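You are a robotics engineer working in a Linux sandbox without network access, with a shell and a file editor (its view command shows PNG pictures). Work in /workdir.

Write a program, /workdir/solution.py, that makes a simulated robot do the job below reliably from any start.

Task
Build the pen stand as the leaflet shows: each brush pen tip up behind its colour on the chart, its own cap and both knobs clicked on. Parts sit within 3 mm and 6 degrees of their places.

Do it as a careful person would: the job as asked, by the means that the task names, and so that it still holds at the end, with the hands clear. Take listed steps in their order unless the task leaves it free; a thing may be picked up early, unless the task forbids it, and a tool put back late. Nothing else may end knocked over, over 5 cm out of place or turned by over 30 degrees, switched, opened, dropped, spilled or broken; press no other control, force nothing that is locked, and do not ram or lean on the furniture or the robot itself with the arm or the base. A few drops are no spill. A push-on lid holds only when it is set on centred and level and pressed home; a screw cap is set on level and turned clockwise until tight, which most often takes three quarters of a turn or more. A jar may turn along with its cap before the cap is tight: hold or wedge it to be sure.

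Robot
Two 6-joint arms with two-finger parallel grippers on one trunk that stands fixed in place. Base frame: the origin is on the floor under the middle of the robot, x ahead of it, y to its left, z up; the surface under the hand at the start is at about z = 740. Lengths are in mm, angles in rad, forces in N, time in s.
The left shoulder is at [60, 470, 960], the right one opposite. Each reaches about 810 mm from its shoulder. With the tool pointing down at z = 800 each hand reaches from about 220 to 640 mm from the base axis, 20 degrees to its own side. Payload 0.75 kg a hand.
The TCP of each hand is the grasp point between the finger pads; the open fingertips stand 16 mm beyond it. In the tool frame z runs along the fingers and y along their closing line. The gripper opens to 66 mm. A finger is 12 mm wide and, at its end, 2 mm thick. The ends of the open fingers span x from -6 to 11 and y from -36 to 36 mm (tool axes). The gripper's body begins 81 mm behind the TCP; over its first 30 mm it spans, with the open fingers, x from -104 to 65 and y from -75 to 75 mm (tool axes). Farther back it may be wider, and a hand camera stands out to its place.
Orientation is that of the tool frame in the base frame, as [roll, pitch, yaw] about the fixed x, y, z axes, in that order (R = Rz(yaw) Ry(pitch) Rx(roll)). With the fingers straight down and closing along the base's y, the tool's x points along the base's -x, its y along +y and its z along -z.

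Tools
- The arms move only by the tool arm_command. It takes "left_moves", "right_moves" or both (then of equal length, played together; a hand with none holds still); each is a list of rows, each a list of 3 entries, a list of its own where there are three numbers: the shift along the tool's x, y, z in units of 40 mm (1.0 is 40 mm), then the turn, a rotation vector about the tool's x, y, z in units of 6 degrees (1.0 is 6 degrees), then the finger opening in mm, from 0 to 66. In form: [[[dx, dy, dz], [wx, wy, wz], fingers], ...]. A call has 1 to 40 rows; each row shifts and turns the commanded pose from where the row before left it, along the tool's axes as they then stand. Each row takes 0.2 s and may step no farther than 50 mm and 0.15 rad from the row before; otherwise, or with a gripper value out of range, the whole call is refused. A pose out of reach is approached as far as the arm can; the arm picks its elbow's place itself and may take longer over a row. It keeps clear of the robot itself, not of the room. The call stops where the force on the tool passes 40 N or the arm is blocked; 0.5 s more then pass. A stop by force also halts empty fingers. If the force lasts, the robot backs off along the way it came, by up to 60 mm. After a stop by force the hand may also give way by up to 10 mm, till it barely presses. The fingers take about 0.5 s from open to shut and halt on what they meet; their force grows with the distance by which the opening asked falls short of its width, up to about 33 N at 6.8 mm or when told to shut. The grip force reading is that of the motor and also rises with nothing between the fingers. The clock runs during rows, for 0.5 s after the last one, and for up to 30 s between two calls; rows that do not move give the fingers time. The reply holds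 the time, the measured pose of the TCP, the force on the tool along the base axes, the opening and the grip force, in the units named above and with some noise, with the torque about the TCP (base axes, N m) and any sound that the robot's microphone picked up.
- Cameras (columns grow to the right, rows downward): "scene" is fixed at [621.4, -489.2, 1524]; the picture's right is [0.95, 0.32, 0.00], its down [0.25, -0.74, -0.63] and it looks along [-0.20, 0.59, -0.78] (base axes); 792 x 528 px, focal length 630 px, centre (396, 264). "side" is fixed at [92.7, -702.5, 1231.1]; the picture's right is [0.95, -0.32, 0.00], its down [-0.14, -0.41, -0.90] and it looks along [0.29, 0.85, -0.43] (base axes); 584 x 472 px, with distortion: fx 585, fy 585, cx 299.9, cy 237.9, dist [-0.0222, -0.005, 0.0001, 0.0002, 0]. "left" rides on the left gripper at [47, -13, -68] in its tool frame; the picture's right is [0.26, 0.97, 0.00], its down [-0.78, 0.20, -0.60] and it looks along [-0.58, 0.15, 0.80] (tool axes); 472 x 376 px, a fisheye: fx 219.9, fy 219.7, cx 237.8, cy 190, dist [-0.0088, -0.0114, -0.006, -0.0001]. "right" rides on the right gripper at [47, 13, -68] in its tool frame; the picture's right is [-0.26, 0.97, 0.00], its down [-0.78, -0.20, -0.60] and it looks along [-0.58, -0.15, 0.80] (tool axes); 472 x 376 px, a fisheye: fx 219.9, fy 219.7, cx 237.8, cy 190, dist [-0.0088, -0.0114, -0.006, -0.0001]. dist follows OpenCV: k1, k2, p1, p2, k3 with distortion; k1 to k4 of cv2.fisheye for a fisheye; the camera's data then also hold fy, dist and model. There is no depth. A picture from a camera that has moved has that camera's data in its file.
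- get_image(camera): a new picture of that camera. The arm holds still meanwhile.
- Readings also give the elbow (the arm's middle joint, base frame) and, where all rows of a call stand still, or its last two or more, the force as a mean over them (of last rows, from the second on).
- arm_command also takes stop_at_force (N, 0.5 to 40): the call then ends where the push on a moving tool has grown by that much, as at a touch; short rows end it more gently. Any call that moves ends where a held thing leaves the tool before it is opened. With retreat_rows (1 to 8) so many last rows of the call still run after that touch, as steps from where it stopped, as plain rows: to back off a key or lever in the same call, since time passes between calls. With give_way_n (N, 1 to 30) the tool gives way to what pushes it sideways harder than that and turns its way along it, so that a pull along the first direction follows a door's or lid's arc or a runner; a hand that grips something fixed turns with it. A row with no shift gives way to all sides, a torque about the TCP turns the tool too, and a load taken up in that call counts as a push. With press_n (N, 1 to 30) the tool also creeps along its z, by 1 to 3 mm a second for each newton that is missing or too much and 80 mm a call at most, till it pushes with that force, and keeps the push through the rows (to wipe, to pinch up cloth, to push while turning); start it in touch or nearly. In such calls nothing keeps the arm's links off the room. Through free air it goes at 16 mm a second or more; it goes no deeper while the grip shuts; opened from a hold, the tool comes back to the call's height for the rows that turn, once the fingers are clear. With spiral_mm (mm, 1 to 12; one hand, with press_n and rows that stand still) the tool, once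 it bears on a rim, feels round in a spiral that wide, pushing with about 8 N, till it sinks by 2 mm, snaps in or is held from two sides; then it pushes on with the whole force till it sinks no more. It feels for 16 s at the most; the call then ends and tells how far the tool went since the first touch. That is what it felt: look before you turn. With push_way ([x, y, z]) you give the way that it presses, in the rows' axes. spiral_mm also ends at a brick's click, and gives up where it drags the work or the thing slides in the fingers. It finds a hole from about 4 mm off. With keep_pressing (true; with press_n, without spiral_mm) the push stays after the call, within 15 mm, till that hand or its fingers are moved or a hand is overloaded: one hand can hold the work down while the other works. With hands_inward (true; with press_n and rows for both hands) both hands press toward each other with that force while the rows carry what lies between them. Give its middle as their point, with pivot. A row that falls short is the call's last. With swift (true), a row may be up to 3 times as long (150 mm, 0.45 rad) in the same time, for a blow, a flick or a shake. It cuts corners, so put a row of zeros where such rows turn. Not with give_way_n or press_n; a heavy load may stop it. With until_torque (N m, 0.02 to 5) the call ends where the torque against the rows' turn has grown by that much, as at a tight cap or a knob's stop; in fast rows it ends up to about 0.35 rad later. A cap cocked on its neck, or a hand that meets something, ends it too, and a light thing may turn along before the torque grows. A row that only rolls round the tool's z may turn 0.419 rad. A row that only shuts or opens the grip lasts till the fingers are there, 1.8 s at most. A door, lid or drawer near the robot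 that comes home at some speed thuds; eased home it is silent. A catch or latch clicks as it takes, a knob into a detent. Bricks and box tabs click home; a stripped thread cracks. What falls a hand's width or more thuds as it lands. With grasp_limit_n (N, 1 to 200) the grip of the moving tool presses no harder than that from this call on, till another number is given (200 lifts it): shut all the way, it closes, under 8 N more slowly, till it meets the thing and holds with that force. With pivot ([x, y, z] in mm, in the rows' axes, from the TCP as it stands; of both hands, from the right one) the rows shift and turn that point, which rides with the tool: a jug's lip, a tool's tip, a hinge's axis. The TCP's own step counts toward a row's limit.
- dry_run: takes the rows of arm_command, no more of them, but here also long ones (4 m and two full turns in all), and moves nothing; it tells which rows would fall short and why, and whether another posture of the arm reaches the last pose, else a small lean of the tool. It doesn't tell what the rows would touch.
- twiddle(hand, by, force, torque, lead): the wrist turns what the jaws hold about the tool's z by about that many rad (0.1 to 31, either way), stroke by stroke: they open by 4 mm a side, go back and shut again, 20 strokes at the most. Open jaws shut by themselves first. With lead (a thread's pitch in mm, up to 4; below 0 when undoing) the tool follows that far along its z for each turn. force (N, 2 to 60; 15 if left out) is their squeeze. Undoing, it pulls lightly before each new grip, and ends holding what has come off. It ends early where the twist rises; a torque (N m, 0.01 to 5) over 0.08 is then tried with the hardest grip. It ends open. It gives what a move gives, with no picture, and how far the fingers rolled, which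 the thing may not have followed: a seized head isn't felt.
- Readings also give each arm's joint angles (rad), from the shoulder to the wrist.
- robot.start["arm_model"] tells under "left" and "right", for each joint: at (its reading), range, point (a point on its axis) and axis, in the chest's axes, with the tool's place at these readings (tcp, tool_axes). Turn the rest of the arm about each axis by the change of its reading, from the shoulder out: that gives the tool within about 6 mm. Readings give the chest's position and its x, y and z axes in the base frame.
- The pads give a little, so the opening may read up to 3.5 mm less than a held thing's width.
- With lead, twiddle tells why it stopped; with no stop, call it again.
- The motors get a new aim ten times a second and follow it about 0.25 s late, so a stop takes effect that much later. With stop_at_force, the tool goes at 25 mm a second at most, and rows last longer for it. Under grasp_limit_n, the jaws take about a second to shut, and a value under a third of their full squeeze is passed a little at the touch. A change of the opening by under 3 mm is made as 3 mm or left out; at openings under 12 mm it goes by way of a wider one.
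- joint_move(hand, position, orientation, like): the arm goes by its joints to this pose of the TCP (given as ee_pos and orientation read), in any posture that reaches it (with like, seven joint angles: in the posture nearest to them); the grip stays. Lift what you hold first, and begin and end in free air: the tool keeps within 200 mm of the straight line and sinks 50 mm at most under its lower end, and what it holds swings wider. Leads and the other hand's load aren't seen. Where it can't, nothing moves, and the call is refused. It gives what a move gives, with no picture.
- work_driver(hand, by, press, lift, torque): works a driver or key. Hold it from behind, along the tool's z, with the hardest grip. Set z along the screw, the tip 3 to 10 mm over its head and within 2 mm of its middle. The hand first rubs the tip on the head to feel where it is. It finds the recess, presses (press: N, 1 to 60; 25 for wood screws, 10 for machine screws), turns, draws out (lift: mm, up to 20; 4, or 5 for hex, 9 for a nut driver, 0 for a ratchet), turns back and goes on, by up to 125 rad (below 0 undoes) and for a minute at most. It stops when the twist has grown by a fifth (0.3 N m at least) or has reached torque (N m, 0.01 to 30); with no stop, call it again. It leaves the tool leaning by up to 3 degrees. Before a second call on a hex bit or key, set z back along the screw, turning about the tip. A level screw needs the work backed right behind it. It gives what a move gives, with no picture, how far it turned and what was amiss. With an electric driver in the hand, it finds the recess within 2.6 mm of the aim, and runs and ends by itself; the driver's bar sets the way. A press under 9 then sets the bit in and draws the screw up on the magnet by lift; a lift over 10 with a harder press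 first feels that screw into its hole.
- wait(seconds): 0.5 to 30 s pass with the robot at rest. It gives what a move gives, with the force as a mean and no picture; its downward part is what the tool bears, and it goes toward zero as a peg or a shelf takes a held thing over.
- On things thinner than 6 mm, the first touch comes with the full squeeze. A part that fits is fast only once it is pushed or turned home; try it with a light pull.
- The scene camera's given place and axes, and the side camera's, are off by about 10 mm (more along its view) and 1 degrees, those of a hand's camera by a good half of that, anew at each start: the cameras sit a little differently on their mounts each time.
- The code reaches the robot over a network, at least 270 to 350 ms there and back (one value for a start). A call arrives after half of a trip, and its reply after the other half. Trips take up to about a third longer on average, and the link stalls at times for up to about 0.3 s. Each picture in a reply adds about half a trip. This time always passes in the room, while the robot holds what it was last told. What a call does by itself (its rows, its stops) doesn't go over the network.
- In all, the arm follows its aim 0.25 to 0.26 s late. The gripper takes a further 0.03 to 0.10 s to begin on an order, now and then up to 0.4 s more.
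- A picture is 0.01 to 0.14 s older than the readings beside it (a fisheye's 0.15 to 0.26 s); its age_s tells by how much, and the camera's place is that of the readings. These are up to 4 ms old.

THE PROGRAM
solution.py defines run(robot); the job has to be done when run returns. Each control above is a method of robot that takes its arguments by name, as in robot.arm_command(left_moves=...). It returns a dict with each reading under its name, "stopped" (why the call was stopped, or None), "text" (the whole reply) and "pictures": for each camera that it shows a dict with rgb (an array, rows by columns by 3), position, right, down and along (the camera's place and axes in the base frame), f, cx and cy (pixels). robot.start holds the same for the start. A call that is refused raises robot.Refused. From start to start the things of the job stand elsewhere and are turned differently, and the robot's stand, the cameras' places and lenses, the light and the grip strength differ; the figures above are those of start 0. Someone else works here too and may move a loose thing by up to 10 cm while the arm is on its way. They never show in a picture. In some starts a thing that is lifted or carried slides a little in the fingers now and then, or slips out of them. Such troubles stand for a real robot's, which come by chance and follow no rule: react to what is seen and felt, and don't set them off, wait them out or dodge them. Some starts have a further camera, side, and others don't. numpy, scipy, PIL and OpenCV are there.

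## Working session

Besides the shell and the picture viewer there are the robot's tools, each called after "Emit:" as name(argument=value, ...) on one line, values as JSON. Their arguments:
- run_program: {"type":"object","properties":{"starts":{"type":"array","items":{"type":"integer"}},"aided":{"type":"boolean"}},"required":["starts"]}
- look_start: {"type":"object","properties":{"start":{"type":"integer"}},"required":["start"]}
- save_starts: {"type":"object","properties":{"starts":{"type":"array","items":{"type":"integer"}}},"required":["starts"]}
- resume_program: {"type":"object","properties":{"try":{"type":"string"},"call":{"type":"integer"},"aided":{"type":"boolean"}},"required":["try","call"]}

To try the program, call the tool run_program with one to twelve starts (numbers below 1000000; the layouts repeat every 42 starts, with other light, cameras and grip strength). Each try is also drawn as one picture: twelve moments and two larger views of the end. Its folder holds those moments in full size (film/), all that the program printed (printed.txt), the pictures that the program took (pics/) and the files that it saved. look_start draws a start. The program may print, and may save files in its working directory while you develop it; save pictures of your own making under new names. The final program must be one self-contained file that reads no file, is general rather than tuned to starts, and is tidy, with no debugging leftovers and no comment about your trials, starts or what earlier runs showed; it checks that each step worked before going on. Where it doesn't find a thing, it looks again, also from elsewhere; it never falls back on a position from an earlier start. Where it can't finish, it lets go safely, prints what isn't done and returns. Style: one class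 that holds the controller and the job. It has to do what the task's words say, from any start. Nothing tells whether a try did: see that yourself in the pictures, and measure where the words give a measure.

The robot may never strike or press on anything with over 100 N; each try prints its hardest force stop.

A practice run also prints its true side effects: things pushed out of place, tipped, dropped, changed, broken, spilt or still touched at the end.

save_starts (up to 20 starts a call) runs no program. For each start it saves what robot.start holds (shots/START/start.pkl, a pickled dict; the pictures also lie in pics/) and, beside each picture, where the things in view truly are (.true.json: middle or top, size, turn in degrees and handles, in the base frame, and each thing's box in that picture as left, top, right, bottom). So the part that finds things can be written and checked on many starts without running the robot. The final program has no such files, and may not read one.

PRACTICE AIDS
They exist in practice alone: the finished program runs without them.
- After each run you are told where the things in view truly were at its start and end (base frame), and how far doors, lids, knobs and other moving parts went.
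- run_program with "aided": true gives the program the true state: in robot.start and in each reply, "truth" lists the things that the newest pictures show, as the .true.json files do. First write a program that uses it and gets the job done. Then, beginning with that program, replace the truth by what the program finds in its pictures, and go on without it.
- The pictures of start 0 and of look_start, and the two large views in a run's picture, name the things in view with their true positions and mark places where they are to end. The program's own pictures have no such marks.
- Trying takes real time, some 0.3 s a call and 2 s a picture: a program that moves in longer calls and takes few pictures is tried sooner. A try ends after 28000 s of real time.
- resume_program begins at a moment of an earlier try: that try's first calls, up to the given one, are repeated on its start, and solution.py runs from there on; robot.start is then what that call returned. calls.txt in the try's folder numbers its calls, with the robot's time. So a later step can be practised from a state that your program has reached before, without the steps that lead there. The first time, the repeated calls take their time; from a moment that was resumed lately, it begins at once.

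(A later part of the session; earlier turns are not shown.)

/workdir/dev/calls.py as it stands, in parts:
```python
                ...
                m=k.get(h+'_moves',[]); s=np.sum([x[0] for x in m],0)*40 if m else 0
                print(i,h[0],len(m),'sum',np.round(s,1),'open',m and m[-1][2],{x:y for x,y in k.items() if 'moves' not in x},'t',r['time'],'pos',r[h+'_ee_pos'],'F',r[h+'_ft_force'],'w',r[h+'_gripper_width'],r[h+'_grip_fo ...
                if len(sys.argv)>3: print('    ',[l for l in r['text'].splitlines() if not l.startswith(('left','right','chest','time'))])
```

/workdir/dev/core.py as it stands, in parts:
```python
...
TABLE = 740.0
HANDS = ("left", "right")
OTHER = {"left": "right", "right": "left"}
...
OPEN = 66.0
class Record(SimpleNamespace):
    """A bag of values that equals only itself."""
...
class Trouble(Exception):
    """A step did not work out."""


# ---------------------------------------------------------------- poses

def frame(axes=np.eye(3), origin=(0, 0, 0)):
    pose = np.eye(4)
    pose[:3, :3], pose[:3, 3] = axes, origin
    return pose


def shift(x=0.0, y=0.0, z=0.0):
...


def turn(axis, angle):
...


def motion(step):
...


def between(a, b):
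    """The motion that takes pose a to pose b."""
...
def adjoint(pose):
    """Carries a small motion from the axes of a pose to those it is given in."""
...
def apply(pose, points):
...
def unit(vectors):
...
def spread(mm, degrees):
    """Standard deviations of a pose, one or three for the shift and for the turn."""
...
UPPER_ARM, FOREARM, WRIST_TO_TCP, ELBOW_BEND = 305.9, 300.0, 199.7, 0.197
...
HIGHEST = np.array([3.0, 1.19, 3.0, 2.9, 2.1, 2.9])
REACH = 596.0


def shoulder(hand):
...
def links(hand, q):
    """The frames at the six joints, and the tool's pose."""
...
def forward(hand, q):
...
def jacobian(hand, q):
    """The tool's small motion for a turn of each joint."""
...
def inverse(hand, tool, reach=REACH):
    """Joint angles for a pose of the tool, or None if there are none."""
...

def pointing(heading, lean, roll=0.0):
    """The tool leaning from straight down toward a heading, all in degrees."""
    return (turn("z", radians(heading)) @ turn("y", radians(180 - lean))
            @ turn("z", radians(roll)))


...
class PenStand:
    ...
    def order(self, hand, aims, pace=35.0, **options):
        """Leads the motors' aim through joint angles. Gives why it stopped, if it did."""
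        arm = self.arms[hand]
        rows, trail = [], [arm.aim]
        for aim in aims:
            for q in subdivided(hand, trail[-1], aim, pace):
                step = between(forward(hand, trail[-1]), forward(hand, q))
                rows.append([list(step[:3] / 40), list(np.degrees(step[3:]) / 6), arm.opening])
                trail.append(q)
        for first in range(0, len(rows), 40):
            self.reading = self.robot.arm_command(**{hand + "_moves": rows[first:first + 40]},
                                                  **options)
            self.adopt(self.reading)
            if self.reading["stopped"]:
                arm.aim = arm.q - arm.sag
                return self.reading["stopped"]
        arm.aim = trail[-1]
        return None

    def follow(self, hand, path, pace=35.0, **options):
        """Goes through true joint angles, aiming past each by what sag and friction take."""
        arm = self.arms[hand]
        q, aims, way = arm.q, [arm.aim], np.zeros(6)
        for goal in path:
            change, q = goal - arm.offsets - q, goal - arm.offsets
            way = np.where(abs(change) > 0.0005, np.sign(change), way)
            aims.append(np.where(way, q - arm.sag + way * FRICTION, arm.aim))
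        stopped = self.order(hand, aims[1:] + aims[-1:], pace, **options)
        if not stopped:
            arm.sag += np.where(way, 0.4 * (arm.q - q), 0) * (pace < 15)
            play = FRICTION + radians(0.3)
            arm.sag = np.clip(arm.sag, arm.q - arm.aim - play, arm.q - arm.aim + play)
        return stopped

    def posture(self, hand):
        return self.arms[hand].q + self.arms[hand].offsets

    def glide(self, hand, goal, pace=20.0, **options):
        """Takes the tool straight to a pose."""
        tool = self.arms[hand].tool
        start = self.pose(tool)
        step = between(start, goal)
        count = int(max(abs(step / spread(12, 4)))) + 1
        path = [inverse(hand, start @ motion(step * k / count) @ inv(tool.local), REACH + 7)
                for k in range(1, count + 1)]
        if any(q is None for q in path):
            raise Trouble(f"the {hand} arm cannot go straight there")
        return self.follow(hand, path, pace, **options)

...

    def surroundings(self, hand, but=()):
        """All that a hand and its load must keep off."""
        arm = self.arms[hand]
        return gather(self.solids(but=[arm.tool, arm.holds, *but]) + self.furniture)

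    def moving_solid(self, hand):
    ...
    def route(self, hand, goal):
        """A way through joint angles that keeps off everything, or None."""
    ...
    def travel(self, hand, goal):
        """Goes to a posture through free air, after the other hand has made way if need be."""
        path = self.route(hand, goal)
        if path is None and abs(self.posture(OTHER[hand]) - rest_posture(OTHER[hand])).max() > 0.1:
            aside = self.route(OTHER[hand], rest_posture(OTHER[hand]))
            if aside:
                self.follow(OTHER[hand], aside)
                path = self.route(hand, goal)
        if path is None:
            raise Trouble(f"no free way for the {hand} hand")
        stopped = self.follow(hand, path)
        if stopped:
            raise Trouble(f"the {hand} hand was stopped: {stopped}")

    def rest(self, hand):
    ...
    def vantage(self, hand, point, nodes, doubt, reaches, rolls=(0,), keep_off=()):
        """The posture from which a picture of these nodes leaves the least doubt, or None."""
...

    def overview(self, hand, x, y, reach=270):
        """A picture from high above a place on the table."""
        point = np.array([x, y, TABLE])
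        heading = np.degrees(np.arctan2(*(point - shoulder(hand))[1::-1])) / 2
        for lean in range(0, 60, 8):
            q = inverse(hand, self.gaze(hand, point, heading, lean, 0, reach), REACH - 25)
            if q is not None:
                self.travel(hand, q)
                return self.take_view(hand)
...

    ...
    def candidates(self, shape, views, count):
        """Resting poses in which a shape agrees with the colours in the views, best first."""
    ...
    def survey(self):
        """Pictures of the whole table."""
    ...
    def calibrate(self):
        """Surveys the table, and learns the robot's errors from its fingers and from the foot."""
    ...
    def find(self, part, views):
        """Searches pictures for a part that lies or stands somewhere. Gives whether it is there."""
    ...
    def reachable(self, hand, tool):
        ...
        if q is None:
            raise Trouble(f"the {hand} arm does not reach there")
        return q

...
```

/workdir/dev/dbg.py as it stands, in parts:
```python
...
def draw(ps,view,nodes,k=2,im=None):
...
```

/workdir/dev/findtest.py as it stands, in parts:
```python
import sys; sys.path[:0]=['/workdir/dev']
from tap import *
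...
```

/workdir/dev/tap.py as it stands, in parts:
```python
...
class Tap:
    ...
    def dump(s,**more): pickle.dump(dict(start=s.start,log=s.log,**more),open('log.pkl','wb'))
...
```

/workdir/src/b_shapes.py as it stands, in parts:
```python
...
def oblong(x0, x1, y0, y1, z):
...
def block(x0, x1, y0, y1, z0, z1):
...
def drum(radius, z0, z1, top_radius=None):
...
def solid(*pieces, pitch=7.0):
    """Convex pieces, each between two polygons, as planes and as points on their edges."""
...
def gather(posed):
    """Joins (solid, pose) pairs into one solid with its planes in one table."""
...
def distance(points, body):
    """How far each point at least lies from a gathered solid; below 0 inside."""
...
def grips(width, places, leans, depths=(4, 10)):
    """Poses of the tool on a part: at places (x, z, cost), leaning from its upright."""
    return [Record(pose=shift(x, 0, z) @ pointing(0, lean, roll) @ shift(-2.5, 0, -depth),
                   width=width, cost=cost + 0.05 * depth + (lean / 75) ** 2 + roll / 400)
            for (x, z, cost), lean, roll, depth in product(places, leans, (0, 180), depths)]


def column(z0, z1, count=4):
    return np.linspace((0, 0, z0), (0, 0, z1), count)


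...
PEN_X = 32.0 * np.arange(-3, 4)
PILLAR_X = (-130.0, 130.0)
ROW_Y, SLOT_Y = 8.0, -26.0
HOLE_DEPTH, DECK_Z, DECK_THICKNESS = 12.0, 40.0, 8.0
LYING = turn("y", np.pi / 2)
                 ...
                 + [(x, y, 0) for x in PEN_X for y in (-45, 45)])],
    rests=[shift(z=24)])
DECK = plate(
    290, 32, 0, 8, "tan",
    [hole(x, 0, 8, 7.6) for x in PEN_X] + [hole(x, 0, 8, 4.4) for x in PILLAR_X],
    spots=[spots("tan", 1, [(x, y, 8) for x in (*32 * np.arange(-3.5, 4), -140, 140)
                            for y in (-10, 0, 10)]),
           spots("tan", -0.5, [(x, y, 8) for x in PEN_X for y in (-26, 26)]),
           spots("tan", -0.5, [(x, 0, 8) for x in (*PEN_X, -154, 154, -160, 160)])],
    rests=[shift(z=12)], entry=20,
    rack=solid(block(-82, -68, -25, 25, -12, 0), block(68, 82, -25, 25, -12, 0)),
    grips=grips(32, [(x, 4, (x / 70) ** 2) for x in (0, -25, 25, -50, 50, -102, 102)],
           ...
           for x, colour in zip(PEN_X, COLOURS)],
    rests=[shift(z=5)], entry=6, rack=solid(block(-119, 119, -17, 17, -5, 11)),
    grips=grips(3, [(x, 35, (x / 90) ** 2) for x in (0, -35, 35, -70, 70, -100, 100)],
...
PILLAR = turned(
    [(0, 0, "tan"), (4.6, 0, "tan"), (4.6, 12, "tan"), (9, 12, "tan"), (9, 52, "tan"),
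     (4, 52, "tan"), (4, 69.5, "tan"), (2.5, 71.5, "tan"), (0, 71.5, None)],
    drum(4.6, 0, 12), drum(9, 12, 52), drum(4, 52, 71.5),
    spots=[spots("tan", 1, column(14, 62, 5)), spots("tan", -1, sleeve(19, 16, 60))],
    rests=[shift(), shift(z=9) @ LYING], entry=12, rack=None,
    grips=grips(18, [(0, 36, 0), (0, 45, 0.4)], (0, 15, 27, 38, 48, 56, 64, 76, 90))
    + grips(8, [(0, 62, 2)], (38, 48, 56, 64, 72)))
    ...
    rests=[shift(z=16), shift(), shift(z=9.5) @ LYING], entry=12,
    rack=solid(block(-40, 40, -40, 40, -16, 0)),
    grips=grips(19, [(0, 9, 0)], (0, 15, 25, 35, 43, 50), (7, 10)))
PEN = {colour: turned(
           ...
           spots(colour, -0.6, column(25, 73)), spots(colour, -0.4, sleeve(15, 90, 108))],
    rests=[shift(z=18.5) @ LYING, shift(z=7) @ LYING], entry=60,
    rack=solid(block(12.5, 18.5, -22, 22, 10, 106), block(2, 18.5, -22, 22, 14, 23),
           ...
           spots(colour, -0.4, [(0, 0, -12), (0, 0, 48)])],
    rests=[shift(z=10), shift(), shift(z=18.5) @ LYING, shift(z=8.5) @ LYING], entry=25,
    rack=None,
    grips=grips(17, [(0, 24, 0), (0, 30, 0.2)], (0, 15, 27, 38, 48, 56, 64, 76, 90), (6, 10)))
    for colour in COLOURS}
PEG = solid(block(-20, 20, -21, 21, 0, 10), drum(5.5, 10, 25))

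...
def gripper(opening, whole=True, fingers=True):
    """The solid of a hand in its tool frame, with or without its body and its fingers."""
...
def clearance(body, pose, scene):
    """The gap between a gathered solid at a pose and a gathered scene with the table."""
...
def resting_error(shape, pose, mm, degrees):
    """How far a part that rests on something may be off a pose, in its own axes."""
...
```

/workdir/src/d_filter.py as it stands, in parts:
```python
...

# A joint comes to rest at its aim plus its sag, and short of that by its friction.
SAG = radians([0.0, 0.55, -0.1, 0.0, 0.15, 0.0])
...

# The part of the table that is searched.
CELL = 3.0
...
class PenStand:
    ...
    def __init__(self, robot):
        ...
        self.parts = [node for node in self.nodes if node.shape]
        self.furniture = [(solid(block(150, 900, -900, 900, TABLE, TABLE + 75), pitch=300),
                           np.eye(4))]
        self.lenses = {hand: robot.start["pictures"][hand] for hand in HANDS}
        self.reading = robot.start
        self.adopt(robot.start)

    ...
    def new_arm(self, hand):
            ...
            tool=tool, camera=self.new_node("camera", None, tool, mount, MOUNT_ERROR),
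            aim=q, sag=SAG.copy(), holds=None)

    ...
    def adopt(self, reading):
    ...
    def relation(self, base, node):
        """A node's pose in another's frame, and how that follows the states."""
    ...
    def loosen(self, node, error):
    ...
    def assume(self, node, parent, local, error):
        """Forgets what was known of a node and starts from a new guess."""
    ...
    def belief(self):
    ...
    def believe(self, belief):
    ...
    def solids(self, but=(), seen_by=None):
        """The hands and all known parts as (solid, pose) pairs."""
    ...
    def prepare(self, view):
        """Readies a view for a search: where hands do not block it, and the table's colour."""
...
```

View /workdir/v/a.png

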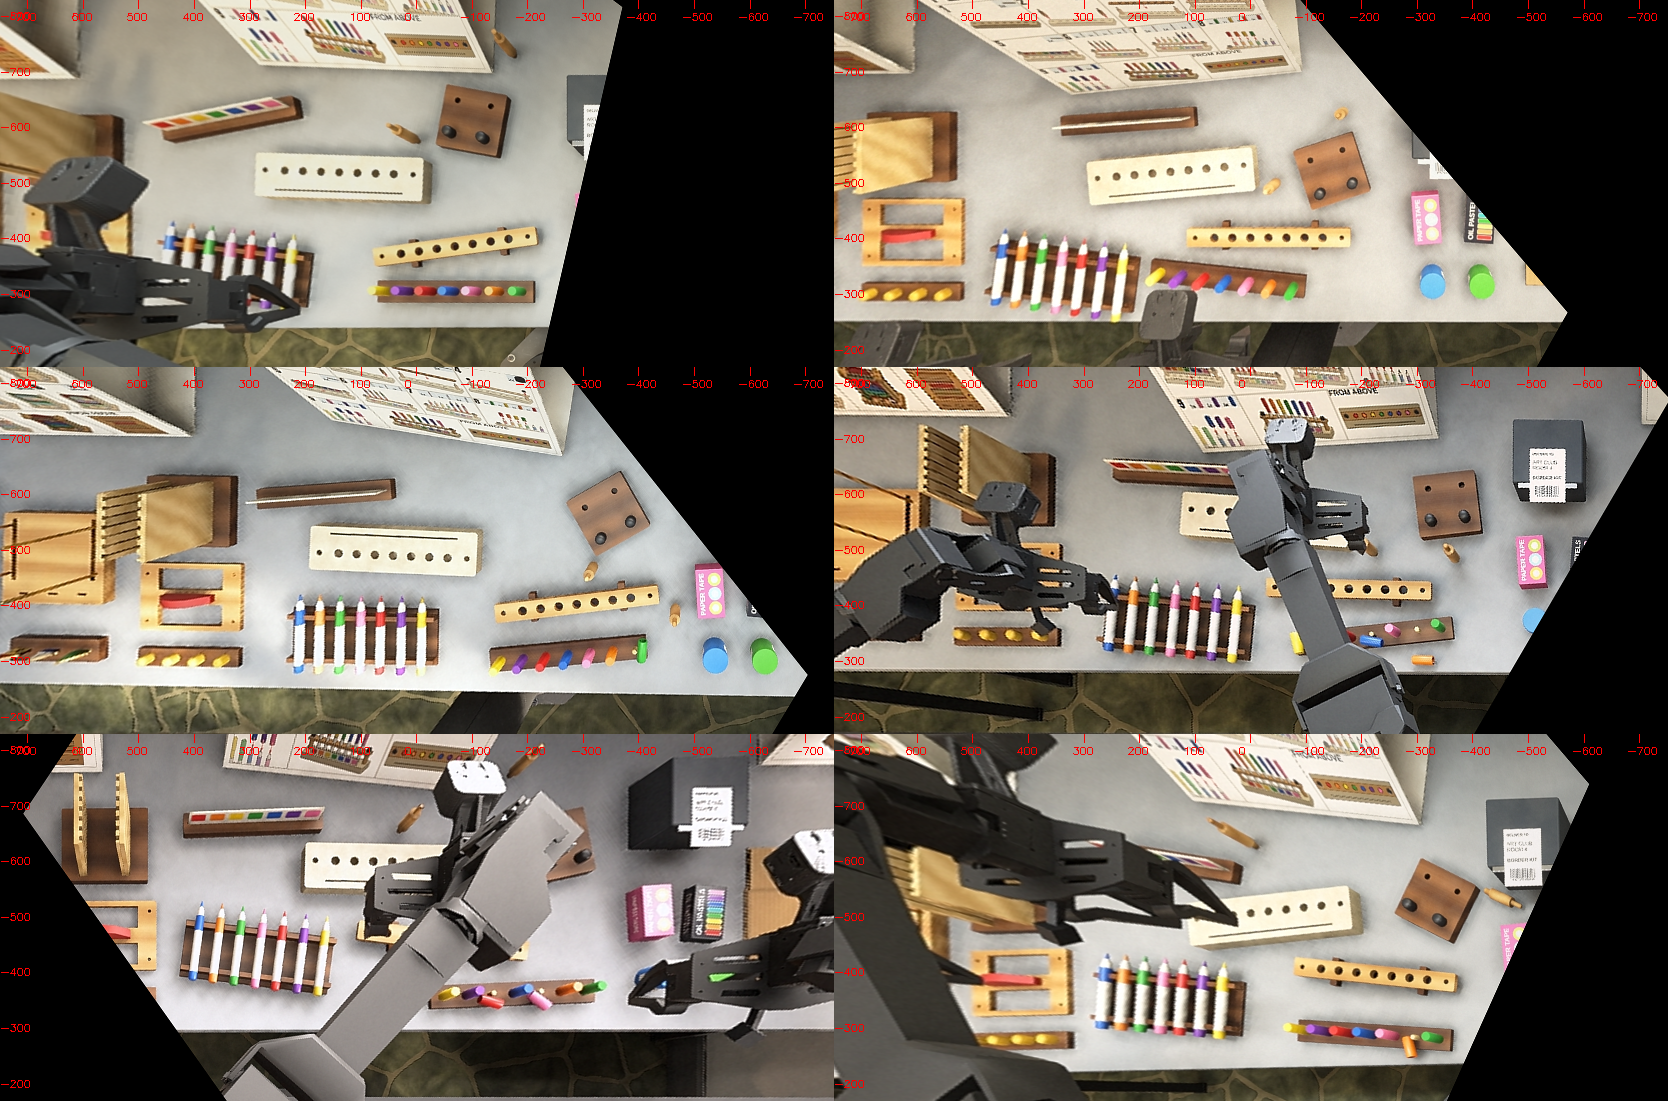

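```bash
cd /workdir; export OMP_NUM_THREADS=1; mkdir -p /tmp/old && cp dev/core.py /tmp/old/; (python3 dev/findtest.py > /tmp/find.txt 2>&1 &) ; sleep 3
python3 - <<'E'
def sub(p,a,b):
    s=open(p).read(); assert a in s,a; open(p,'w').write(s.replace(a,b))
def cut(p,a,b,new=''):
    s=open(p).read(); i=s.index(a); j=s.index(b,i) if b else len(s); open(p,'w').write(s[:i]+new+s[j:])
p='src/a_geometry.py'
sub(p,'''def pointing(heading''','''def approach(hand, q, tool):
    """Joint angles near q that bring the tool to a pose near its own, as far as they can."""
    weights = 1 / spread(1, 0.5)
    for _ in range(4):
        slopes = jacobian(hand, q) * weights[:, None]
        wanted = between(forward(hand, q), tool) * weights
        step = np.linalg.solve(slopes.T @ slopes + 30 * np.eye(6), slopes.T @ wanted)
        q = q + np.clip(step, -0.1, 0.1)
        q[2] = max(q[2], ELBOW_BEND + 0.15)
    return q


def play(hand, q):
    """Where the joints come to rest from their aim after turning forward, and backward."""
    frames = links(hand, q)
    load = np.hypot(*(np.mean([frames[k][:2, 3] for k in (2, 3, 6)], 0) - shoulder(hand)[:2]))
    sag = radians([0, load / 340 - 0.6, 0, 0, 0.15, 0])
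    friction = radians([0.12, load / 690 + 0.22, 0.36, 0.12, 0.15, 0.12])
    return np.array([sag - friction, sag + friction])


def pointing(heading''')
sub(p,"REACH = 596.0\n","REACH = 596.0\nSTIFFNESS = 1000 * np.array([280, 280, 220, 120, 140, 100])  # N mm per rad\n")
p='src/d_filter.py'
cut(p,"# A joint comes to rest","# The part of the table")
sub(p,"aim=q, sag=SAG.copy(), holds=None)","aim=q - play(hand, q).mean(0), more_play=np.zeros((2, 6)), holds=None, grip=None)")
sub(p,"        self.reading = robot.start\n","        self.reading, self.clicked = robot.start, False\n")
p='src/e_motion.py'
cut(p,"        for first in range(0, len(rows), 40):","    def posture(",'''        for first in range(0, len(rows), 40):
            self.reading = self.robot.arm_command(**{hand + "_moves": rows[first:first + 40]},
                                                  **options)
            self.adopt(self.reading)
            self.clicked |= "click" in self.reading["text"]
            if self.reading["stopped"] or "press_n" in options:
                arm.aim = arm.q
                return self.reading["stopped"]
        arm.aim = trail[-1]
        return None

    def follow(self, hand, path, pace=35.0, learn=False):
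        """Goes through true joint angles, aiming past each by what sag and friction take."""
        arm = self.arms[hand]
        q, aims, way = arm.q, [], np.zeros(6)
        for goal in path:
            change, q = goal - arm.offsets - q, goal - arm.offsets
            way = np.where(abs(change) > 0.0005, np.sign(change), way)
            ahead, back = play(hand, q) + arm.more_play
            aims.append(q - np.select([way > 0, way < 0], [ahead, back], (ahead + back) / 2))
        stopped = self.order(hand, aims + aims[-1:], pace)
        if stopped:
            raise Trouble(f"the {hand} hand was {stopped}")
        if learn:
            gains = np.where([way > 0, way < 0], 0.45, 0.2) * abs(way)
            arm.more_play += gains * np.clip(arm.q - q, -0.015, 0.015)
        else:
            arm.more_play *= 0.8 if pace > 20 else 1

''')
cut(p,"    def glide(","    def surroundings(",'''    def glide(self, hand, goal, pace=10.0, learn=True):
        """Takes the tool straight to a pose."""
        tool = self.arms[hand].tool
        start, path = self.pose(tool), [self.posture(hand)]
        step = between(start, goal)
        count = int(max(abs(step / spread(pace, 3)))) + 1
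        for k in range(1, count + 1):
            path.append(approach(hand, path[-1], start @ motion(step * k / count) @ inv(tool.local)))
        self.follow(hand, path[1:], 1.3 * pace + 8, learn)

    def steer(self, hand, node, goal, tolerance):
        """Brings the tool, or what it holds, to a pose. Gives whether it is within a tolerance."""
        for _ in range(5):
            if (abs(between(goal, self.pose(node))) < tolerance).all():
                return True
            self.glide(hand, goal @ self.relation(node, self.arms[hand].tool)[0], 6)
        return (abs(between(goal, self.pose(node))) < 2 * tolerance).all()

    def push(self, hand, force):
        """Presses straight down on what the tool touches, by aiming the soft joints past it."""
        arm, q = self.arms[hand], self.posture(hand)
        torques = jacobian(hand, q)[:3].T @ forward(hand, q)[2, :3] * -force
        ahead, back = play(hand, q) + arm.more_play
        slack = arm.q - (ahead + back) / 2
        full = slack + torques / STIFFNESS + np.tanh(torques / 500) * (back - ahead) / 2
        self.order(hand, [*np.linspace(slack, full, 7), full, full])
        self.relax(hand)

    def relax(self, hand):
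        """Aims the motors at where the arm is, so that it presses on nothing."""
        arm = self.arms[hand]
        self.order(hand, [arm.q - (play(hand, arm.q) + arm.more_play).mean(0)] * 2)

    def set_fingers(self, hand, opening):
        arm = self.arms[hand]
        arm.opening = float(opening)
        self.order(hand, [arm.aim] * 3)

''')
sub(p,'''        stopped = self.follow(hand, path)
        if stopped:
            raise Trouble(f"the {hand} hand was stopped: {stopped}")
''','''        if path:
            self.follow(hand, path)

    def rise(self, hand, least):
        """Lifts a hand by at least so much, and till it and its load are above the racks."""
        tool = self.pose(self.arms[hand].tool)
        lowest = apply(tool, self.moving_solid(hand).cloud)[:, 2].min()
        height = max(least, TABLE + 45 - lowest)
        path = [shift(z=z) @ tool for z in np.arange(0, height, 20)[1:]] + [shift(z=height) @ tool]
        self.glide(hand, path[-1], 10, learn=False)
''')
sub(p,'''        height = max(least, TABLE + 45 - lowest)
        path = [shift(z=z) @ tool for z in np.arange(0, height, 20)[1:]] + [shift(z=height) @ tool]
        self.glide(hand, path[-1], 10, learn=False)
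''','''        self.glide(hand, shift(z=max(least, TABLE + 45 - lowest)) @ tool, learn=False)
''')
p='src/b_shapes.py'
sub(p,"rack=solid(block(-82, -68, -25, 25, -12, 0), block(68, 82, -25, 25, -12, 0)),","rack=solid(block(-82, -68, -25, 25, -12, 0), block(68, 82, -25, 25, -12, 0),\n               block(-68, 68, -8, 8, -12, 0)),")
sub(p,"    rack=solid(block(-40, 40, -40, 40, -16, 0)),\n","    rack=None, nudges=nudges(18),\n")
sub(p,"    rack=None,\n    grips=grips(17","    rack=None, nudges=nudges(36),\n    grips=grips(17")
sub(p,'''def column(z0''','''def nudges(height):
    """Poses of the tool with the lowest corner of its shut fingertips on top of a part."""
    return [Record(pose=shift(z=height) @ pointing(0, lean, roll) @ shift(-corner, 0, -15),
                   width=0, cost=(lean / 50) ** 2 + roll / 400)
            for lean in range(10, 80, 10) for roll, corner in ((0, 7), (180, 0))]


def column(z0''')
p='src/f_find.py'
sub(p,"    def overview(self, hand, x, y, reach=270):",'''    def overview(self, hand, x, y, reach=270, turned_by=0):''') if 0 else None
E
cat > src/g_plan.py <<'E'
    # ------------------------------------------------------------ planning

    def station(self, shape, pose, entry=0.0, tilts=(0,)):
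        """A place for a part, with the turns about its axis that leave it as it is."""
        turns = range(0, 360, 15 if shape.round else 180 if shape is DECK else 360)
        return Record(pose=pose, on_foot=inv(self.pose(self.foot)) @ pose, entry=entry, holds={},
                      turns=list(product([turn("z", radians(angle)) for angle in turns], tilts)))

    @staticmethod
    def holds(station, hand, grip):
        """The ways for a hand to have a grip on a part at a station, the handiest first."""
        if (hand, grip) not in station.holds:
            found = station.holds[hand, grip] = []
            for spin, tilt in station.turns:
                tool = station.pose @ spin @ grip.pose
                if tilt:
                    pivot = frame(station.pose[:3, :3], apply(tool, (0, 0, 10)))
                    tool = pivot @ turn("x", radians(tilt)) @ inv(pivot) @ tool
                q = inverse(hand, tool, REACH + grip.slack) if tool[2, 2] < 0.1 else None
                if q is not None:
                    span = norm(apply(tool, (0, 0, -WRIST_TO_TCP)) - shoulder(hand))
                    cost = (np.exp((span - REACH) / 15) + np.exp((0.4 - q[4]) / 0.15)
                            + np.exp((q[4] - 2.1) / 0.1) + 0.1 * (q[3] ** 2 + q[5] ** 2)
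                            + (1 + tool[2, 2]) + tilt ** 2 / 40)
                    found.append(Record(hand=hand, grip=grip, station=station, spin=spin,
                                        tool=tool, q=q, cost=cost, gape=None,
                                        on_part=inv(station.pose) @ tool))
            found.sort(key=lambda hold: hold.cost)
        return station.holds[hand, grip]

    @staticmethod
    def backed_off(tool, way):
        """The tool's pose on its way from a hold: back along its fingers and upward."""
        return shift(*way * unit((0, 0, 0.6) - tool[:3, 2])) @ tool

    def check_room(self, hold, scene):
        """Chooses how wide the fingers open for a hold, and adds what tightness costs."""
        grip, entry = hold.grip, hold.station.entry
        tools = [hold.tool, self.backed_off(hold.tool, 15), self.backed_off(hold.tool, 55),
                 shift(z=entry / 2 + 8) @ hold.tool, shift(z=entry + 25) @ hold.tool]
        hold.gape, cost = 0, np.inf
        postures = [inverse(hold.hand, tool, REACH + 4 + grip.slack) for tool in tools]
        if all(q is not None and abs(q - hold.q).max() < 1.2 for q in postures):
            body = gather([(gripper(grip.width + 8, fingers=False), np.eye(4))])
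            room = min(clearance(body, tool, scene) for tool in tools)
            for gape in (16, 10, 6) if room > 4 - grip.slack else ():
                fingers = gather([(gripper(grip.width + gape, False), np.eye(4))])
                gap = min(clearance(fingers, tool, scene) for tool in tools)
                price = 6 / gape + np.exp((8 - room) / 4) + 1.5 * np.exp(-gap / 1.2)
                if gap > -1 - grip.slack and price < cost:
                    hold.gape, cost = gape, price
        hold.cost += cost

    def best_hold(self, station, hand, grip, scene, limit):
        best = None
        for hold in self.holds(station, hand, grip):
            if hold.gape is None and hold.cost < limit:
                self.check_room(hold, scene)
            if hold.cost < limit:
                best, limit = hold, hold.cost
        return best

    def best_leg(self, stations, options, scene):
        """The hand and grip that best serve at all these stations: their cost, and the holds."""
        bounds = [(grip.cost + sum(min((hold.cost for hold in self.holds(station, hand, grip)),
                                       default=np.inf) for station in stations), hand, grip)
                  for hand, grip in options]
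        best, limit = [], 40.0
        for bound, hand, grip in sorted(bounds, key=lambda entry: entry[0]):
            holds, cost = [], grip.cost
            for station in stations if bound < limit else ():
                hold = self.best_hold(station, hand, grip, scene, limit - cost)
                if not hold:
                    break
                holds, cost = holds + [hold], cost + hold.cost
            if len(holds) == len(stations):
                best, limit = holds, cost
        return (limit if best else np.inf), best

    def stopovers(self, part, scene):
        """Places between the arms where a part can wait for another grip."""
        shape, foot = part.shape, self.pose(self.foot)
        if shape is PILLAR:
            return [self.station(shape, foot @ shift(x, ROW_Y, -HOLE_DEPTH), HOLE_DEPTH)
                    for x in PEN_X[1::2]]
        if not shape.round:
            return []
        spots = np.array(list(product(foot[0, 3] + np.arange(-220, -50, 12),
                                      foot[1, 3] + np.arange(-270, 100, 12), [TABLE + 4])))
        rests = [turn("z", yaw) @ shift(-68, 0, 7) @ LYING for yaw in radians((-50, 0, 50))]
        stations = []
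        for rest in rests if part in self.pens else [np.eye(4)]:
            body = apply(rest, shape.solid.cloud)[::9] * (1, 1, 0)
            room = np.min([np.minimum(distance(spots + at, scene), 30) for at in body], 0)
            room[spots[:, 0] + body[:, 0].min() < foot[0, 3] - 235] = 0
            worth = room - 0.1 * np.hypot(spots[:, 0] - 200, 1.5 * spots[:, 1])
            for _ in range(2 if part in self.pens else 3):
                if (room > 12).any():
                    spot = spots[np.argmax(np.where(room > 12, worth, -np.inf))]
                    stations.append(self.station(shape, shift(*spot[:2], TABLE) @ rest))
                    room[norm(spots - spot, axis=1) < 60] = 0
        return stations

    def obstacles(self, part):
        tools = [arm.tool for arm in self.arms.values()]
        return gather(self.solids(but=[part, *tools]) + self.furniture)

    def plan(self, part, goal):
        """The next hold on a part's way to a goal: to take it or, if it is held, to put it."""
        scene, anyhow = self.obstacles(part), list(product(HANDS, part.shape.grips))
        hand = self.holder(part)
        if hand:
            width = self.arms[hand].grip.width
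            start, options = [], [(hand, Record(pose=inv(part.local), width=width, cost=0, slack=3))]
        else:
            tilts = (0, -4, 4, -8, 8, -13, 13, -18, 18) if part is self.chart else (0,)
            start, options = [self.station(part.shape, self.pose(part), 12, tilts)], anyhow
        least, best = self.best_leg(start + [goal], options, scene)
        for stop in self.stopovers(part, scene) if least > 14 else ():
            cost, holds = self.best_leg(start + [stop], options, scene)
            if cost + 4 < least:
                cost += 4 + min(self.best_leg([stop, goal], anyhow, scene)[0], 50)
                if cost < least:
                    least, best = cost, holds
        if not best:
            raise Trouble(f"no grip takes the {part.name} to its place")
        return best[0]

E
sed -i 's/width=width, cost=cost + 0.05 \* depth + (lean \/ 75) \*\* 2 + roll \/ 400)/width=width, slack=0, cost=cost + 0.05 * depth + (lean \/ 75) ** 2 + roll \/ 400)/; s/width=0, cost=(lean \/ 50)/width=0, slack=0, cost=(lean \/ 50)/' src/b_shapes.py
cat > src/h_work.py <<'E'
    # ------------------------------------------------------------ taking and putting

    def look(self, hand, *nodes):
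        """Learns from a new picture. Gives for each node if it is there, or None if unseen."""
        view = self.take_view(hand)
        shares = [self.match(view, node) for node in nodes]
        return [None if share is None else bool(share >= 0.55) for share in shares]

    def holder(self, part):
        return next((hand for hand, arm in self.arms.items() if arm.holds is part), None)

    def travel_to(self, hand, tool):
        q = inverse(hand, tool, REACH + 8)
        if q is None:
            raise Trouble(f"the {hand} arm does not reach there")
        self.travel(hand, q)

    def take(self, part, hold):
        hand, arm, width = hold.hand, self.arms[hold.hand], hold.grip.width

        def tool(way):
            return self.backed_off(self.pose(part) @ hold.on_part, way)

        arm.opening = min(width + 30, OPEN)
        self.travel_to(hand, tool(55))
        self.loosen(part, resting_error(part.shape, self.pose(part), 1, 1) * 0.7)
        seen = self.look(hand, part)
        arm.opening = width + hold.gape
        if seen != [False]:
            self.glide(hand, tool(22), 12)
            seen += self.look(hand, part)
        if False in seen or True not in seen:
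            raise Lost(part)
        if not self.steer(hand, arm.tool, tool(0), spread((1.8, 1.5, 1.5), 2)):
            raise Trouble(f"the {hand} hand does not get to the {part.name}")
        self.set_fingers(hand, 0)
        held = inv(self.pose(arm.tool)) @ self.pose(part) @ hold.spin
        off = between(inv(hold.grip.pose), held) * (1, 0, 1, 0, 1, 0)
        self.assume(part, arm.tool, inv(hold.grip.pose) @ motion(off), np.zeros(6))
        arm.holds, arm.grip = part, hold.grip
        self.check_grip(hand)
        self.allow_slip(hand, 1.0, sideways=0.4)
        self.rise(hand, hold.station.entry + 8)
        self.track(hand)

    def check_grip(self, hand):
        arm = self.arms[hand]
        if not max(arm.grip.width - 4.5, 0.7) < arm.width < arm.grip.width + 3:
            raise Lost(arm.holds)

    def allow_slip(self, hand, mm, sideways=0.05):
        """Admits that a held part may have slid or pivoted between the finger pads."""
        part = self.arms[hand].holds
        carry = adjoint(inv(part.local) @ shift(2.5, 0, 8))
        error = spread((mm, sideways, mm), (2 * sideways, 1.8 * mm, 2 * sideways))
        carry[5] *= not part.shape.round
        self.cov[part.at, part.at] += carry @ np.diag(error ** 2) @ carry.T

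    def track(self, hand, *landmarks, eye=None):
        """Measures anew how a part sits in a hand and, by the landmarks, where the foot is."""
        part = self.arms[hand].holds
        self.check_grip(hand)
        view = self.take_view(eye or hand)
        shares = [self.match(view, node, 0.65) for node in landmarks]
        if shares and shares[0] is not None and max(share or 0 for share in shares) < 0.45:
            raise Lost(self.foot)
        before, fits = self.belief(), []
        for mm in (0.4, 2, 7):
            self.allow_slip(hand, mm)
            share = self.match(view, part, 0.6) or 0
            if share >= 0.6:
                fits.append((share - 0.015 * mm, self.belief()))
            self.believe(before)
            if share > 0.9:
                break
        if fits:
            self.believe(max(fits, key=lambda fit: fit[0])[1])
        elif eye is None:
            self.allow_slip(hand, 2)
        self.note('track', view, part, landmarks, [round(float(f[0]), 2) for f in fits])

    def doubt(self, part):
        """How unsure it is, in mm, where the end of a held part is over the foot."""
        _, rows = self.relation(self.foot, part)
        lever = 0 if part.shape.round else 100
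        weights = np.square([1, 1, 0.5, 25, 25 + lever / 3, lever])
        return np.sqrt(np.diag(rows @ self.cov @ rows.T) @ weights)

    def landmarks(self):
        return [node for node in (self.foot, self.deck) if self.foot in (node, node.parent)]

    def watch(self, part, hold):
        """Has the other hand's camera measure a held part over its place."""
        other = OTHER[hold.hand]
        self.arms[other].opening = OPEN
        point = apply(hold.station.pose, (0, 0, hold.station.entry + 15))
        q = self.vantage(other, point, [part, *self.landmarks()], lambda: 3 * self.doubt(part),
                         (150, 200, 270, 350), keep_off=[(self.moving_solid(hold.hand), hold.tool)])
        if q is not None and self.route(other, q):
            self.travel(other, q)
            self.track(hold.hand, *self.landmarks(), eye=other)

    def put(self, part, hold):
        """Sets a held part into a station and lets go of it."""
        hand, arm, entry = hold.hand, self.arms[hold.hand], hold.station.entry

        def place(height):
            return shift(z=height) @ self.pose(self.foot) @ hold.station.on_foot @ hold.spin

        def height():
            return (self.pose(part) - place(0))[2, 3]

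        self.loosen(self.foot, spread((0.4, 0.4, 0), (0, 0, 0.1)))
        self.travel_to(hand, place(entry + 25) @ inv(part.local))
        self.track(hand, *self.landmarks())
        if abs(between(hold.grip.pose, inv(part.local)) / spread(4, 6)).max() > 1:
            raise Trouble(f"the {part.name} slid in the fingers")
        self.glide(hand, place(entry + 10) @ inv(part.local))
        self.track(hand, *self.landmarks())
        if entry and self.doubt(part) > 1.0:
            self.watch(part, hold)
        tolerance = spread((0.8, 0.8, 2), (0.9, 0.9, 3 if part.shape.round else 0.35))
        if entry:
            self.steer(hand, part, place(entry + 4), tolerance)
        self.note('above', part, place(entry + 4))
        self.clicked = False
        self.glide(hand, place(max(entry - 8, -1)) @ inv(part.local), 4, learn=False)
        self.note('down', part, place(0))
        for _ in range(4 if entry else 0):
            if height() < part.shape.snap + 1.5:
                break
            level = height()
            if height() < entry - 3.5 and not self.on_rim(part, level):
                self.glide(hand, place(max(level - 25, -1.5)) @ inv(part.local), 5, learn=False)
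                self.note('down', part, place(0))
            if height() > level - 2.5:
                self.feel_in(hand)
                self.note('felt', part, place(0))
        self.relax(hand)
        if entry:
            self.track(hand, *self.landmarks())
            self.note('in', part, place(0))
            if height() > part.shape.snap + 4:
                raise Trouble(f"the {part.name} does not go in")
        self.release(hand, hold.gape)

    def on_rim(self, part, height):
        return False

    def feel_in(self, hand):
        """Searches round a rim under light pressure till the held part sinks in."""
        arm = self.arms[hand]
        down = -self.pose(arm.tool)[2, :3]
        self.order(hand, [arm.aim] * 2, press_n=9, spiral_mm=3, push_way=list(down))
        self.loosen(self.foot, spread((0.6, 0.6, 0), (0, 0, 0.2)))
        self.track(hand, *self.landmarks())

    def release(self, hand, gape):
        arm = self.arms[hand]
        part, pose = arm.holds, self.pose(arm.holds)
        self.set_fingers(hand, arm.grip.width + gape)
        arm.holds = None
        self.assume(part, None, pose, resting_error(part.shape, pose, 2, 3))
        self.glide(hand, self.backed_off(self.pose(arm.tool), 55), learn=False)

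    def nudge(self, part):
        """Presses on top of a part with shut fingertips, harder each time, till it clicks."""
        station = self.station(part.shape, self.pose(part))
        _, holds = self.best_leg([station], product(HANDS, part.shape.nudges), self.obstacles(part))
        if not holds:
            raise Trouble(f"no finger reaches the top of the {part.name}")
        hand, arm = holds[0].hand, self.arms[holds[0].hand]

        def tool(height):
            return shift(z=height) @ self.pose(part) @ holds[0].on_part

        arm.opening = 0.0
        self.travel_to(hand, tool(22))
        self.look(hand, *self.landmarks(), part)
        self.steer(hand, arm.tool, tool(5), spread(1.3, 3))
        self.glide(hand, tool(-2), 4, learn=False)
        for force in (14, 22, 30):
            if not self.clicked:
                self.push(hand, force)
                self.note('push', force, self.clicked, between(tool(0), self.pose(arm.tool))[:3])
        self.rise(hand, 30)
        self.loosen(self.foot, spread((1, 1, 0), (0, 0, 0.3)))
        return hand

E
cat > src/i_job.py <<'E'
    # ------------------------------------------------------------ the job

    def furnish(self):
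        """Marks the racks, the leaflet's easel and the ground beside the kit as taken."""
        found = [part for part in self.parts if part.local is not None]
        self.furniture = [(part.shape.rack, part.local) for part in found
                          if part.shape.rack and part.local[2, 3] > TABLE + 2.5
                          and (part not in self.pens or part.local[2, 3] > TABLE + 13)]
        x, y = self.foot.local[:2, 3]
        cloud = np.vstack([apply(part.local, part.shape.solid.cloud) for part in found])
        right, left = cloud[:, 1].min() - 35, cloud[:, 1].max() + 35
        beside = cloud[(cloud[:, 0] > x + 140) & (cloud[:, 1] < y - 150), 1]
        edge = beside.max(initial=y - 330) + 20
        easel = (oblong(x + 160, x + 400, edge, y + 280, 0), oblong(x + 315, x + 400, edge, y + 280, 270))
        zones = solid(easel, block(x - 260, x + 400, left, 900, 0, 35),
                      block(x - 30, x + 400, left + 40, 900, 0, 115),
                      block(x - 260, x + 400, -900, right, 0, 40),
                      block(x + 40, x + 400, -900, right, 0, 60), pitch=20)
        self.furniture.append((zones, shift(z=TABLE)))
        knobs = [knob.local[:3, 3] for knob in self.knobs if knob in found and knob.local[2, 3] > TABLE + 10]
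        if len(knobs) == 2:
            dx, dy, _ = (knobs[0] - knobs[1]) * np.sign(knobs[0][1] - knobs[1][1])
            self.furniture.append((KNOB_RACK, shift(*np.mean(knobs, 0)) @ turn("z", -np.arctan2(dx, dy))))
        caps = np.array([cap.local[:2, 3] for cap in self.caps
                         if cap in found and cap.local[2, 2] > 0.9 and cap.local[2, 3] > TABLE + 5])
        if len(caps) > 1:
            caps = caps[np.argsort(caps[:, 1])]
            way, span = unit(caps[-1] - caps[0]), round(norm(caps[-1] - caps[0]) / 40)
            for k in range(span - 6, 7):
                self.furniture.append((PEG, shift(*caps[0] + 40 * k * way, TABLE)
                                       @ turn("z", -np.arctan2(*way))))

    def look_around(self, x, y):
        """Close pictures of a place on the table, from the nearer hand."""
        hand = "left" if y > 0 else "right"
        self.arms[hand].opening = OPEN
        views = [self.overview(hand, x + dx, y + dy, 215) for dx, dy in ((-30, -45), (30, 0), (-30, 45))]
        for view in views:
            self.prepare(view)
        self.adopt(self.reading)
        return views

    def locate(self, part, places):
        """Finds a part: around some likely places first, then all over the table."""
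        for x, y in places:
            if self.find(part, self.look_around(x, y)):
                return
        views = self.survey()
        for view in views:
            self.prepare(view)
        if not self.find(part, views):
            raise Trouble(f"the {part.name} is not to be seen")

    def explore(self):
        views = self.calibrate()
        parts = [self.deck, self.chart, *self.pens, *self.pillars, *self.knobs, *self.caps]
        missing = [part for part in parts if not self.find(part, views)]
        self.note('missing', [p.name for p in missing])
        for part in missing:
            self.locate(part, [pose[:2, 3] for _, pose in self.candidates(part.shape, views, 3)])
        self.furnish()

    def recover(self, trouble):
        """Gets the hands clear after a step went wrong, and finds again what was lost."""
        lost = trouble.part if isinstance(trouble, Lost) else None
        last = self.pose(lost) if lost else None
        for hand, arm in self.arms.items():
            if arm.holds and arm.holds is lost:
                self.set_fingers(hand, arm.grip.width + 10)
                arm.holds = None
            tool = self.pose(arm.tool)
            if clearance(self.moving_solid(hand), tool, self.surroundings(hand)) < 15:
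                self.rise(hand, arm.holds.shape.entry + 20 if arm.holds else 40)
        if lost is self.foot:
            raise Trouble("foot moved")
        if lost:
            lost.parent = lost.local = None
            self.locate(lost, [last[:2, 3]])

    def seated(self, part, place, hand):
        """Checks by sight that a part sits at its place on the foot."""
        self.assume(part, self.foot, place, spread((0.6, 0.6, 2.5), (0.8, 0.8, 0 if part.shape.round else 0.2)))
        seen = self.look(hand, *self.landmarks()[:1], part)[-1]
        off = between(place, part.local)
        self.note('seated', part.name, seen, off[:3], np.degrees(off[3:]), self.clicked)
        return seen

    def install(self, part, place):
        """Takes a part to its place on the foot, over stopovers and mishaps."""
        for _ in range(10):
            try:
                entering = place @ CHART_ENTRY if part is self.chart else place
                goal = self.station(part.shape, self.pose(self.foot) @ entering, part.shape.entry)
                hold = self.plan(part, goal)
                self.note('plan', part, hold, hold.station is goal)
                if not self.holder(part):
                    self.take(part, hold)
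                    continue
                self.put(part, hold)
                if hold.station is not goal:
                    continue
                place = place @ hold.spin
                if self.seated(part, place, hold.hand) is False:
                    raise Lost(part)
                if part.shape.snap and not self.clicked:
                    self.seated(part, place, self.nudge(part))
                return
            except Trouble as trouble:
                self.note('TROUBLE', trouble)
                self.recover(trouble)
        raise Trouble(f"the {part.name} is not in its place")

    def steps(self):
        """The parts and their places on the foot, in the order of the leaflet."""
        ends = sorted(PILLAR_X, key=lambda x: x * self.foot.local[1, 0])
        pillars, knobs = (sorted(pair, key=lambda part: part.local[1, 3])
                          for pair in (self.pillars, self.knobs))
        return ([(pillar, shift(x, ROW_Y, -HOLE_DEPTH)) for pillar, x in zip(pillars, ends)][::-1]
                + [(self.deck, shift(0, ROW_Y, DECK_Z))]
                + [(knob, shift(x, ROW_Y, DECK_Z + DECK_THICKNESS)) for knob, x in zip(knobs, ends)][::-1]
                + [(self.chart, shift(0, SLOT_Y, -HOLE_DEPTH))]
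                + [(pen, shift(x, ROW_Y, -HOLE_DEPTH)) for pen, x in zip(self.pens, PEN_X)]
                + [(cap, shift(x, ROW_Y, 112 - HOLE_DEPTH)) for cap, x in zip(self.caps, PEN_X)])

    def build(self):
        self.explore()
        for part, place in self.steps():
            self.install(part, place)
        for hand in HANDS:
            self.rest(hand)
E
python3 - <<'E'
def sub(p,a,b):
    s=open(p).read(); assert a in s,a; open(p,'w').write(s.replace(a,b))
p='/workdir/src/a_geometry.py'
sub(p,'''    """A step did not work out."""
''','''    """A step did not work out."""


class Lost(Trouble):
    """A part is not where it was thought to be."""

    def __init__(self, part):
        super().__init__(f"the {part.name} is not where it should be")
        self.part = part
''')
p='/workdir/src/b_shapes.py'
sub(p,"rests=[shift(z=24)])","rests=[shift(z=24)], rack=None)")
sub(p,"entry=20,","entry=20, snap=0,"); sub(p,"entry=6, rack","entry=6, snap=0,\n    rack"); sub(p,"LYING], entry=12, rack=None","LYING], entry=12, snap=0, rack=None")
sub(p,"LYING], entry=12,\n    rack=None, nudges","LYING], entry=12, snap=3,\n    rack=None, nudges"); sub(p,"entry=60,","entry=60, snap=0,"); sub(p,"entry=25,\n    rack=None,","entry=25,\n    snap=5, rack=None,")
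sub(p,"PEG = solid(block(-20, 20, -21, 21, 0, 10), drum(5.5, 10, 25))","""PEG = solid(block(-20, 20, -21, 21, 0, 10), drum(5.5, 10, 23))
KNOB_RACK = solid(block(-27, 87, -57, 57, -16, 0))
# The chart is let go halfway in and leaning off the deck, which leaves room for a finger.
CHART_ENTRY = shift(z=HOLE_DEPTH) @ turn("x", radians(3)) @ shift(z=-6)""")
sub(p,"entry=20, snap=0,","entry=19.5, snap=0,")
E
cat > dev/exp.py <<'E'
import sys; sys.path[:0]=['/workdir/dev']
from tap import *
import os
def err(ps,node,goal):
    T=ps.pose(node); e=between(goal,T); return np.r_[T[:3,3]-goal[:3,3],np.degrees(goal[:3,:3]@e[3:])]
def f(x):
    if isinstance(x,np.ndarray): return '['+' '.join(f'{v:.1f}' for v in x.ravel())+']'
    if isinstance(x,float): return f'{x:.2f}'
    return str(x)
class Dev(PenStand):
    base=0
    def n(s): return s.robot.n+s.base
    def log(s,*a): open('notes.txt','a').write(f'[{s.n()}] '+' '.join(map(f,a))+'\n')
    def note(s,tag,*a):
        if tag=='track':
            view,part,marks,fits=a; s.picture(view,[*marks,part]); h=s.holder(part); e=between(inv(s.arms[h].grip.pose),part.local)
            return s.log(' track',view.hand[0],*[f'{r or 0:.2f}' for n,r in s.shown if n is not part],fits,np.r_[e[:3],np.degrees(e[3:])],'doubt',s.doubt(part),'w',s.arms[h].width)
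        if tag in('above','down','felt','in'):
            h=s.holder(a[0]); return s.log(' ',tag,err(s,*a),'F',s.force(h))
        if tag=='plan':
            part,hold,fin=a; g=hold.grip.pose
            return s.log('plan',part.name,'put' if s.holder(part) else 'take','GOAL' if fin else '',hold.hand,'grip',np.degrees(np.arccos(-g[2,2])),g[:3,3],'lean',np.degrees(np.arccos(-hold.tool[2,2])),'q',np.degrees(hold.q).round(),'gape',hold.gape,'cost',hold.cost)
        s.log(tag,*a)
        if tag=='TROUBLE': print(s.n(),a[0])
    def order(s,hand,*a,**k):
        r=super().order(hand,*a,**k)
        t=[l[:150] for l in s.reading['text'].splitlines() if not l.startswith(('left','right','chest','time','stops so'))]
        if t: s.log('   TEXT',t)
        return r
    def take_view(s,hand):
        s.shown=[]; s.last=super().take_view(hand); s.seen.append((s.n(),hand,s.belief(),{h:(a.width,a.holds and s.nodes.index(a.holds)) for h,a in s.arms.items()})); return s.last
    def match(s,view,node,*a,**k):
        r=super().match(view,node,*a,**k); s.shown.append((node,r)); return r
    def picture(s,view,nodes):
        im=draw(s,view,nodes); cv2.putText(im,f'{s.n()} {view.hand} '+' '.join(f'{n.name} {x or 0:.2f}' for n,x in s.shown),(5,25),0,.8,(0,255,255),2)
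        cv2.imwrite(f'look_{s.n():04d}.jpg',im[...,::-1])
    def look(s,hand,*nodes):
        r=super().look(hand,*nodes); s.picture(s.last,nodes); s.log(' look',hand[0],*[f'{n.name} {x and round(x,2)}' for n,x in s.shown]); return r
    def force(s,h): return np.array(s.reading.get(h+'_mean force') or s.reading[h+'_ft_force'])
    def install(s,part,place):
        s.snaps[s.n()]=s.snapshot(part); t=s.reading['time']
        super().install(part,place); s.log('=== done',part.name,round(s.reading['time']))
    def snapshot(s,part):
        ix=lambda n:n if n is None or isinstance(n,str) else s.nodes.index(n)
        return dict(part=s.nodes.index(part),cov=s.cov.copy(),nodes=[(ix(n.parent),n.local) for n in s.nodes],furniture=s.furniture,
            arms={h:{k:np.copy(v) if isinstance(v,np.ndarray) else v for k,v in vars(a).items() if k in('q','width','opening','offsets','aim','more_play')} for h,a in s.arms.items()},
            lenses=s.lenses,steps=[(ix(p),T) for p,T in s.todo])
    def restore(s,S):
        s.cov=S['cov']; s.furniture=S['furniture']; s.lenses=S['lenses']
        for n,(p,l) in zip(s.nodes,S['nodes']): n.parent=s.nodes[p] if isinstance(p,int) else p; n.local=l
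        for h,a in s.arms.items(): vars(a).update(S['arms'][h])
        s.todo=[(s.nodes[i],T) for i,T in S['steps']]
        return [p for p,_ in s.todo].index(s.nodes[S['part']])
    def steps(s):
        s.todo=super().steps(); return s.todo
def main(robot,upto=99,resume=None,hook=None):
    tap=Tap(robot); t0=time.time()
    if resume:
        S=pickle.load(open(f'/workdir/runs/{resume[0]}/snaps.pkl','rb'))[resume[1]]; tap.start={**robot.start,'pictures':S['lenses']}
    ps=Dev(tap); ps.snaps={}; ps.seen=[]; ps.shown=[]
    try:
        if resume: ps.base=resume[1]; k=ps.restore(S)
        elif upto==99: ps.build(); k=99
        else: ps.explore(); ps.steps(); k=0
        if hook: hook(ps)
        for p,T in ps.todo[k:upto]: ps.install(p,T)
    except Exception: traceback.print_exc(file=sys.stdout,limit=-3)
    print('calls',tap.n,'real',round(time.time()-t0),'robot',round(tap.spent))
    pickle.dump(ps.snaps,open('snaps.pkl','wb')); tap.dump(base=ps.base,seen=ps.seen,belief=ps.belief())
E
cat > solution.py <<'E'
import sys; sys.path[:0]=['/workdir/dev']
from exp import *
def run(robot): main(robot,upto=6)
E
sleep 100; cat /tmp/find.txt
```

```text
(no output)
```

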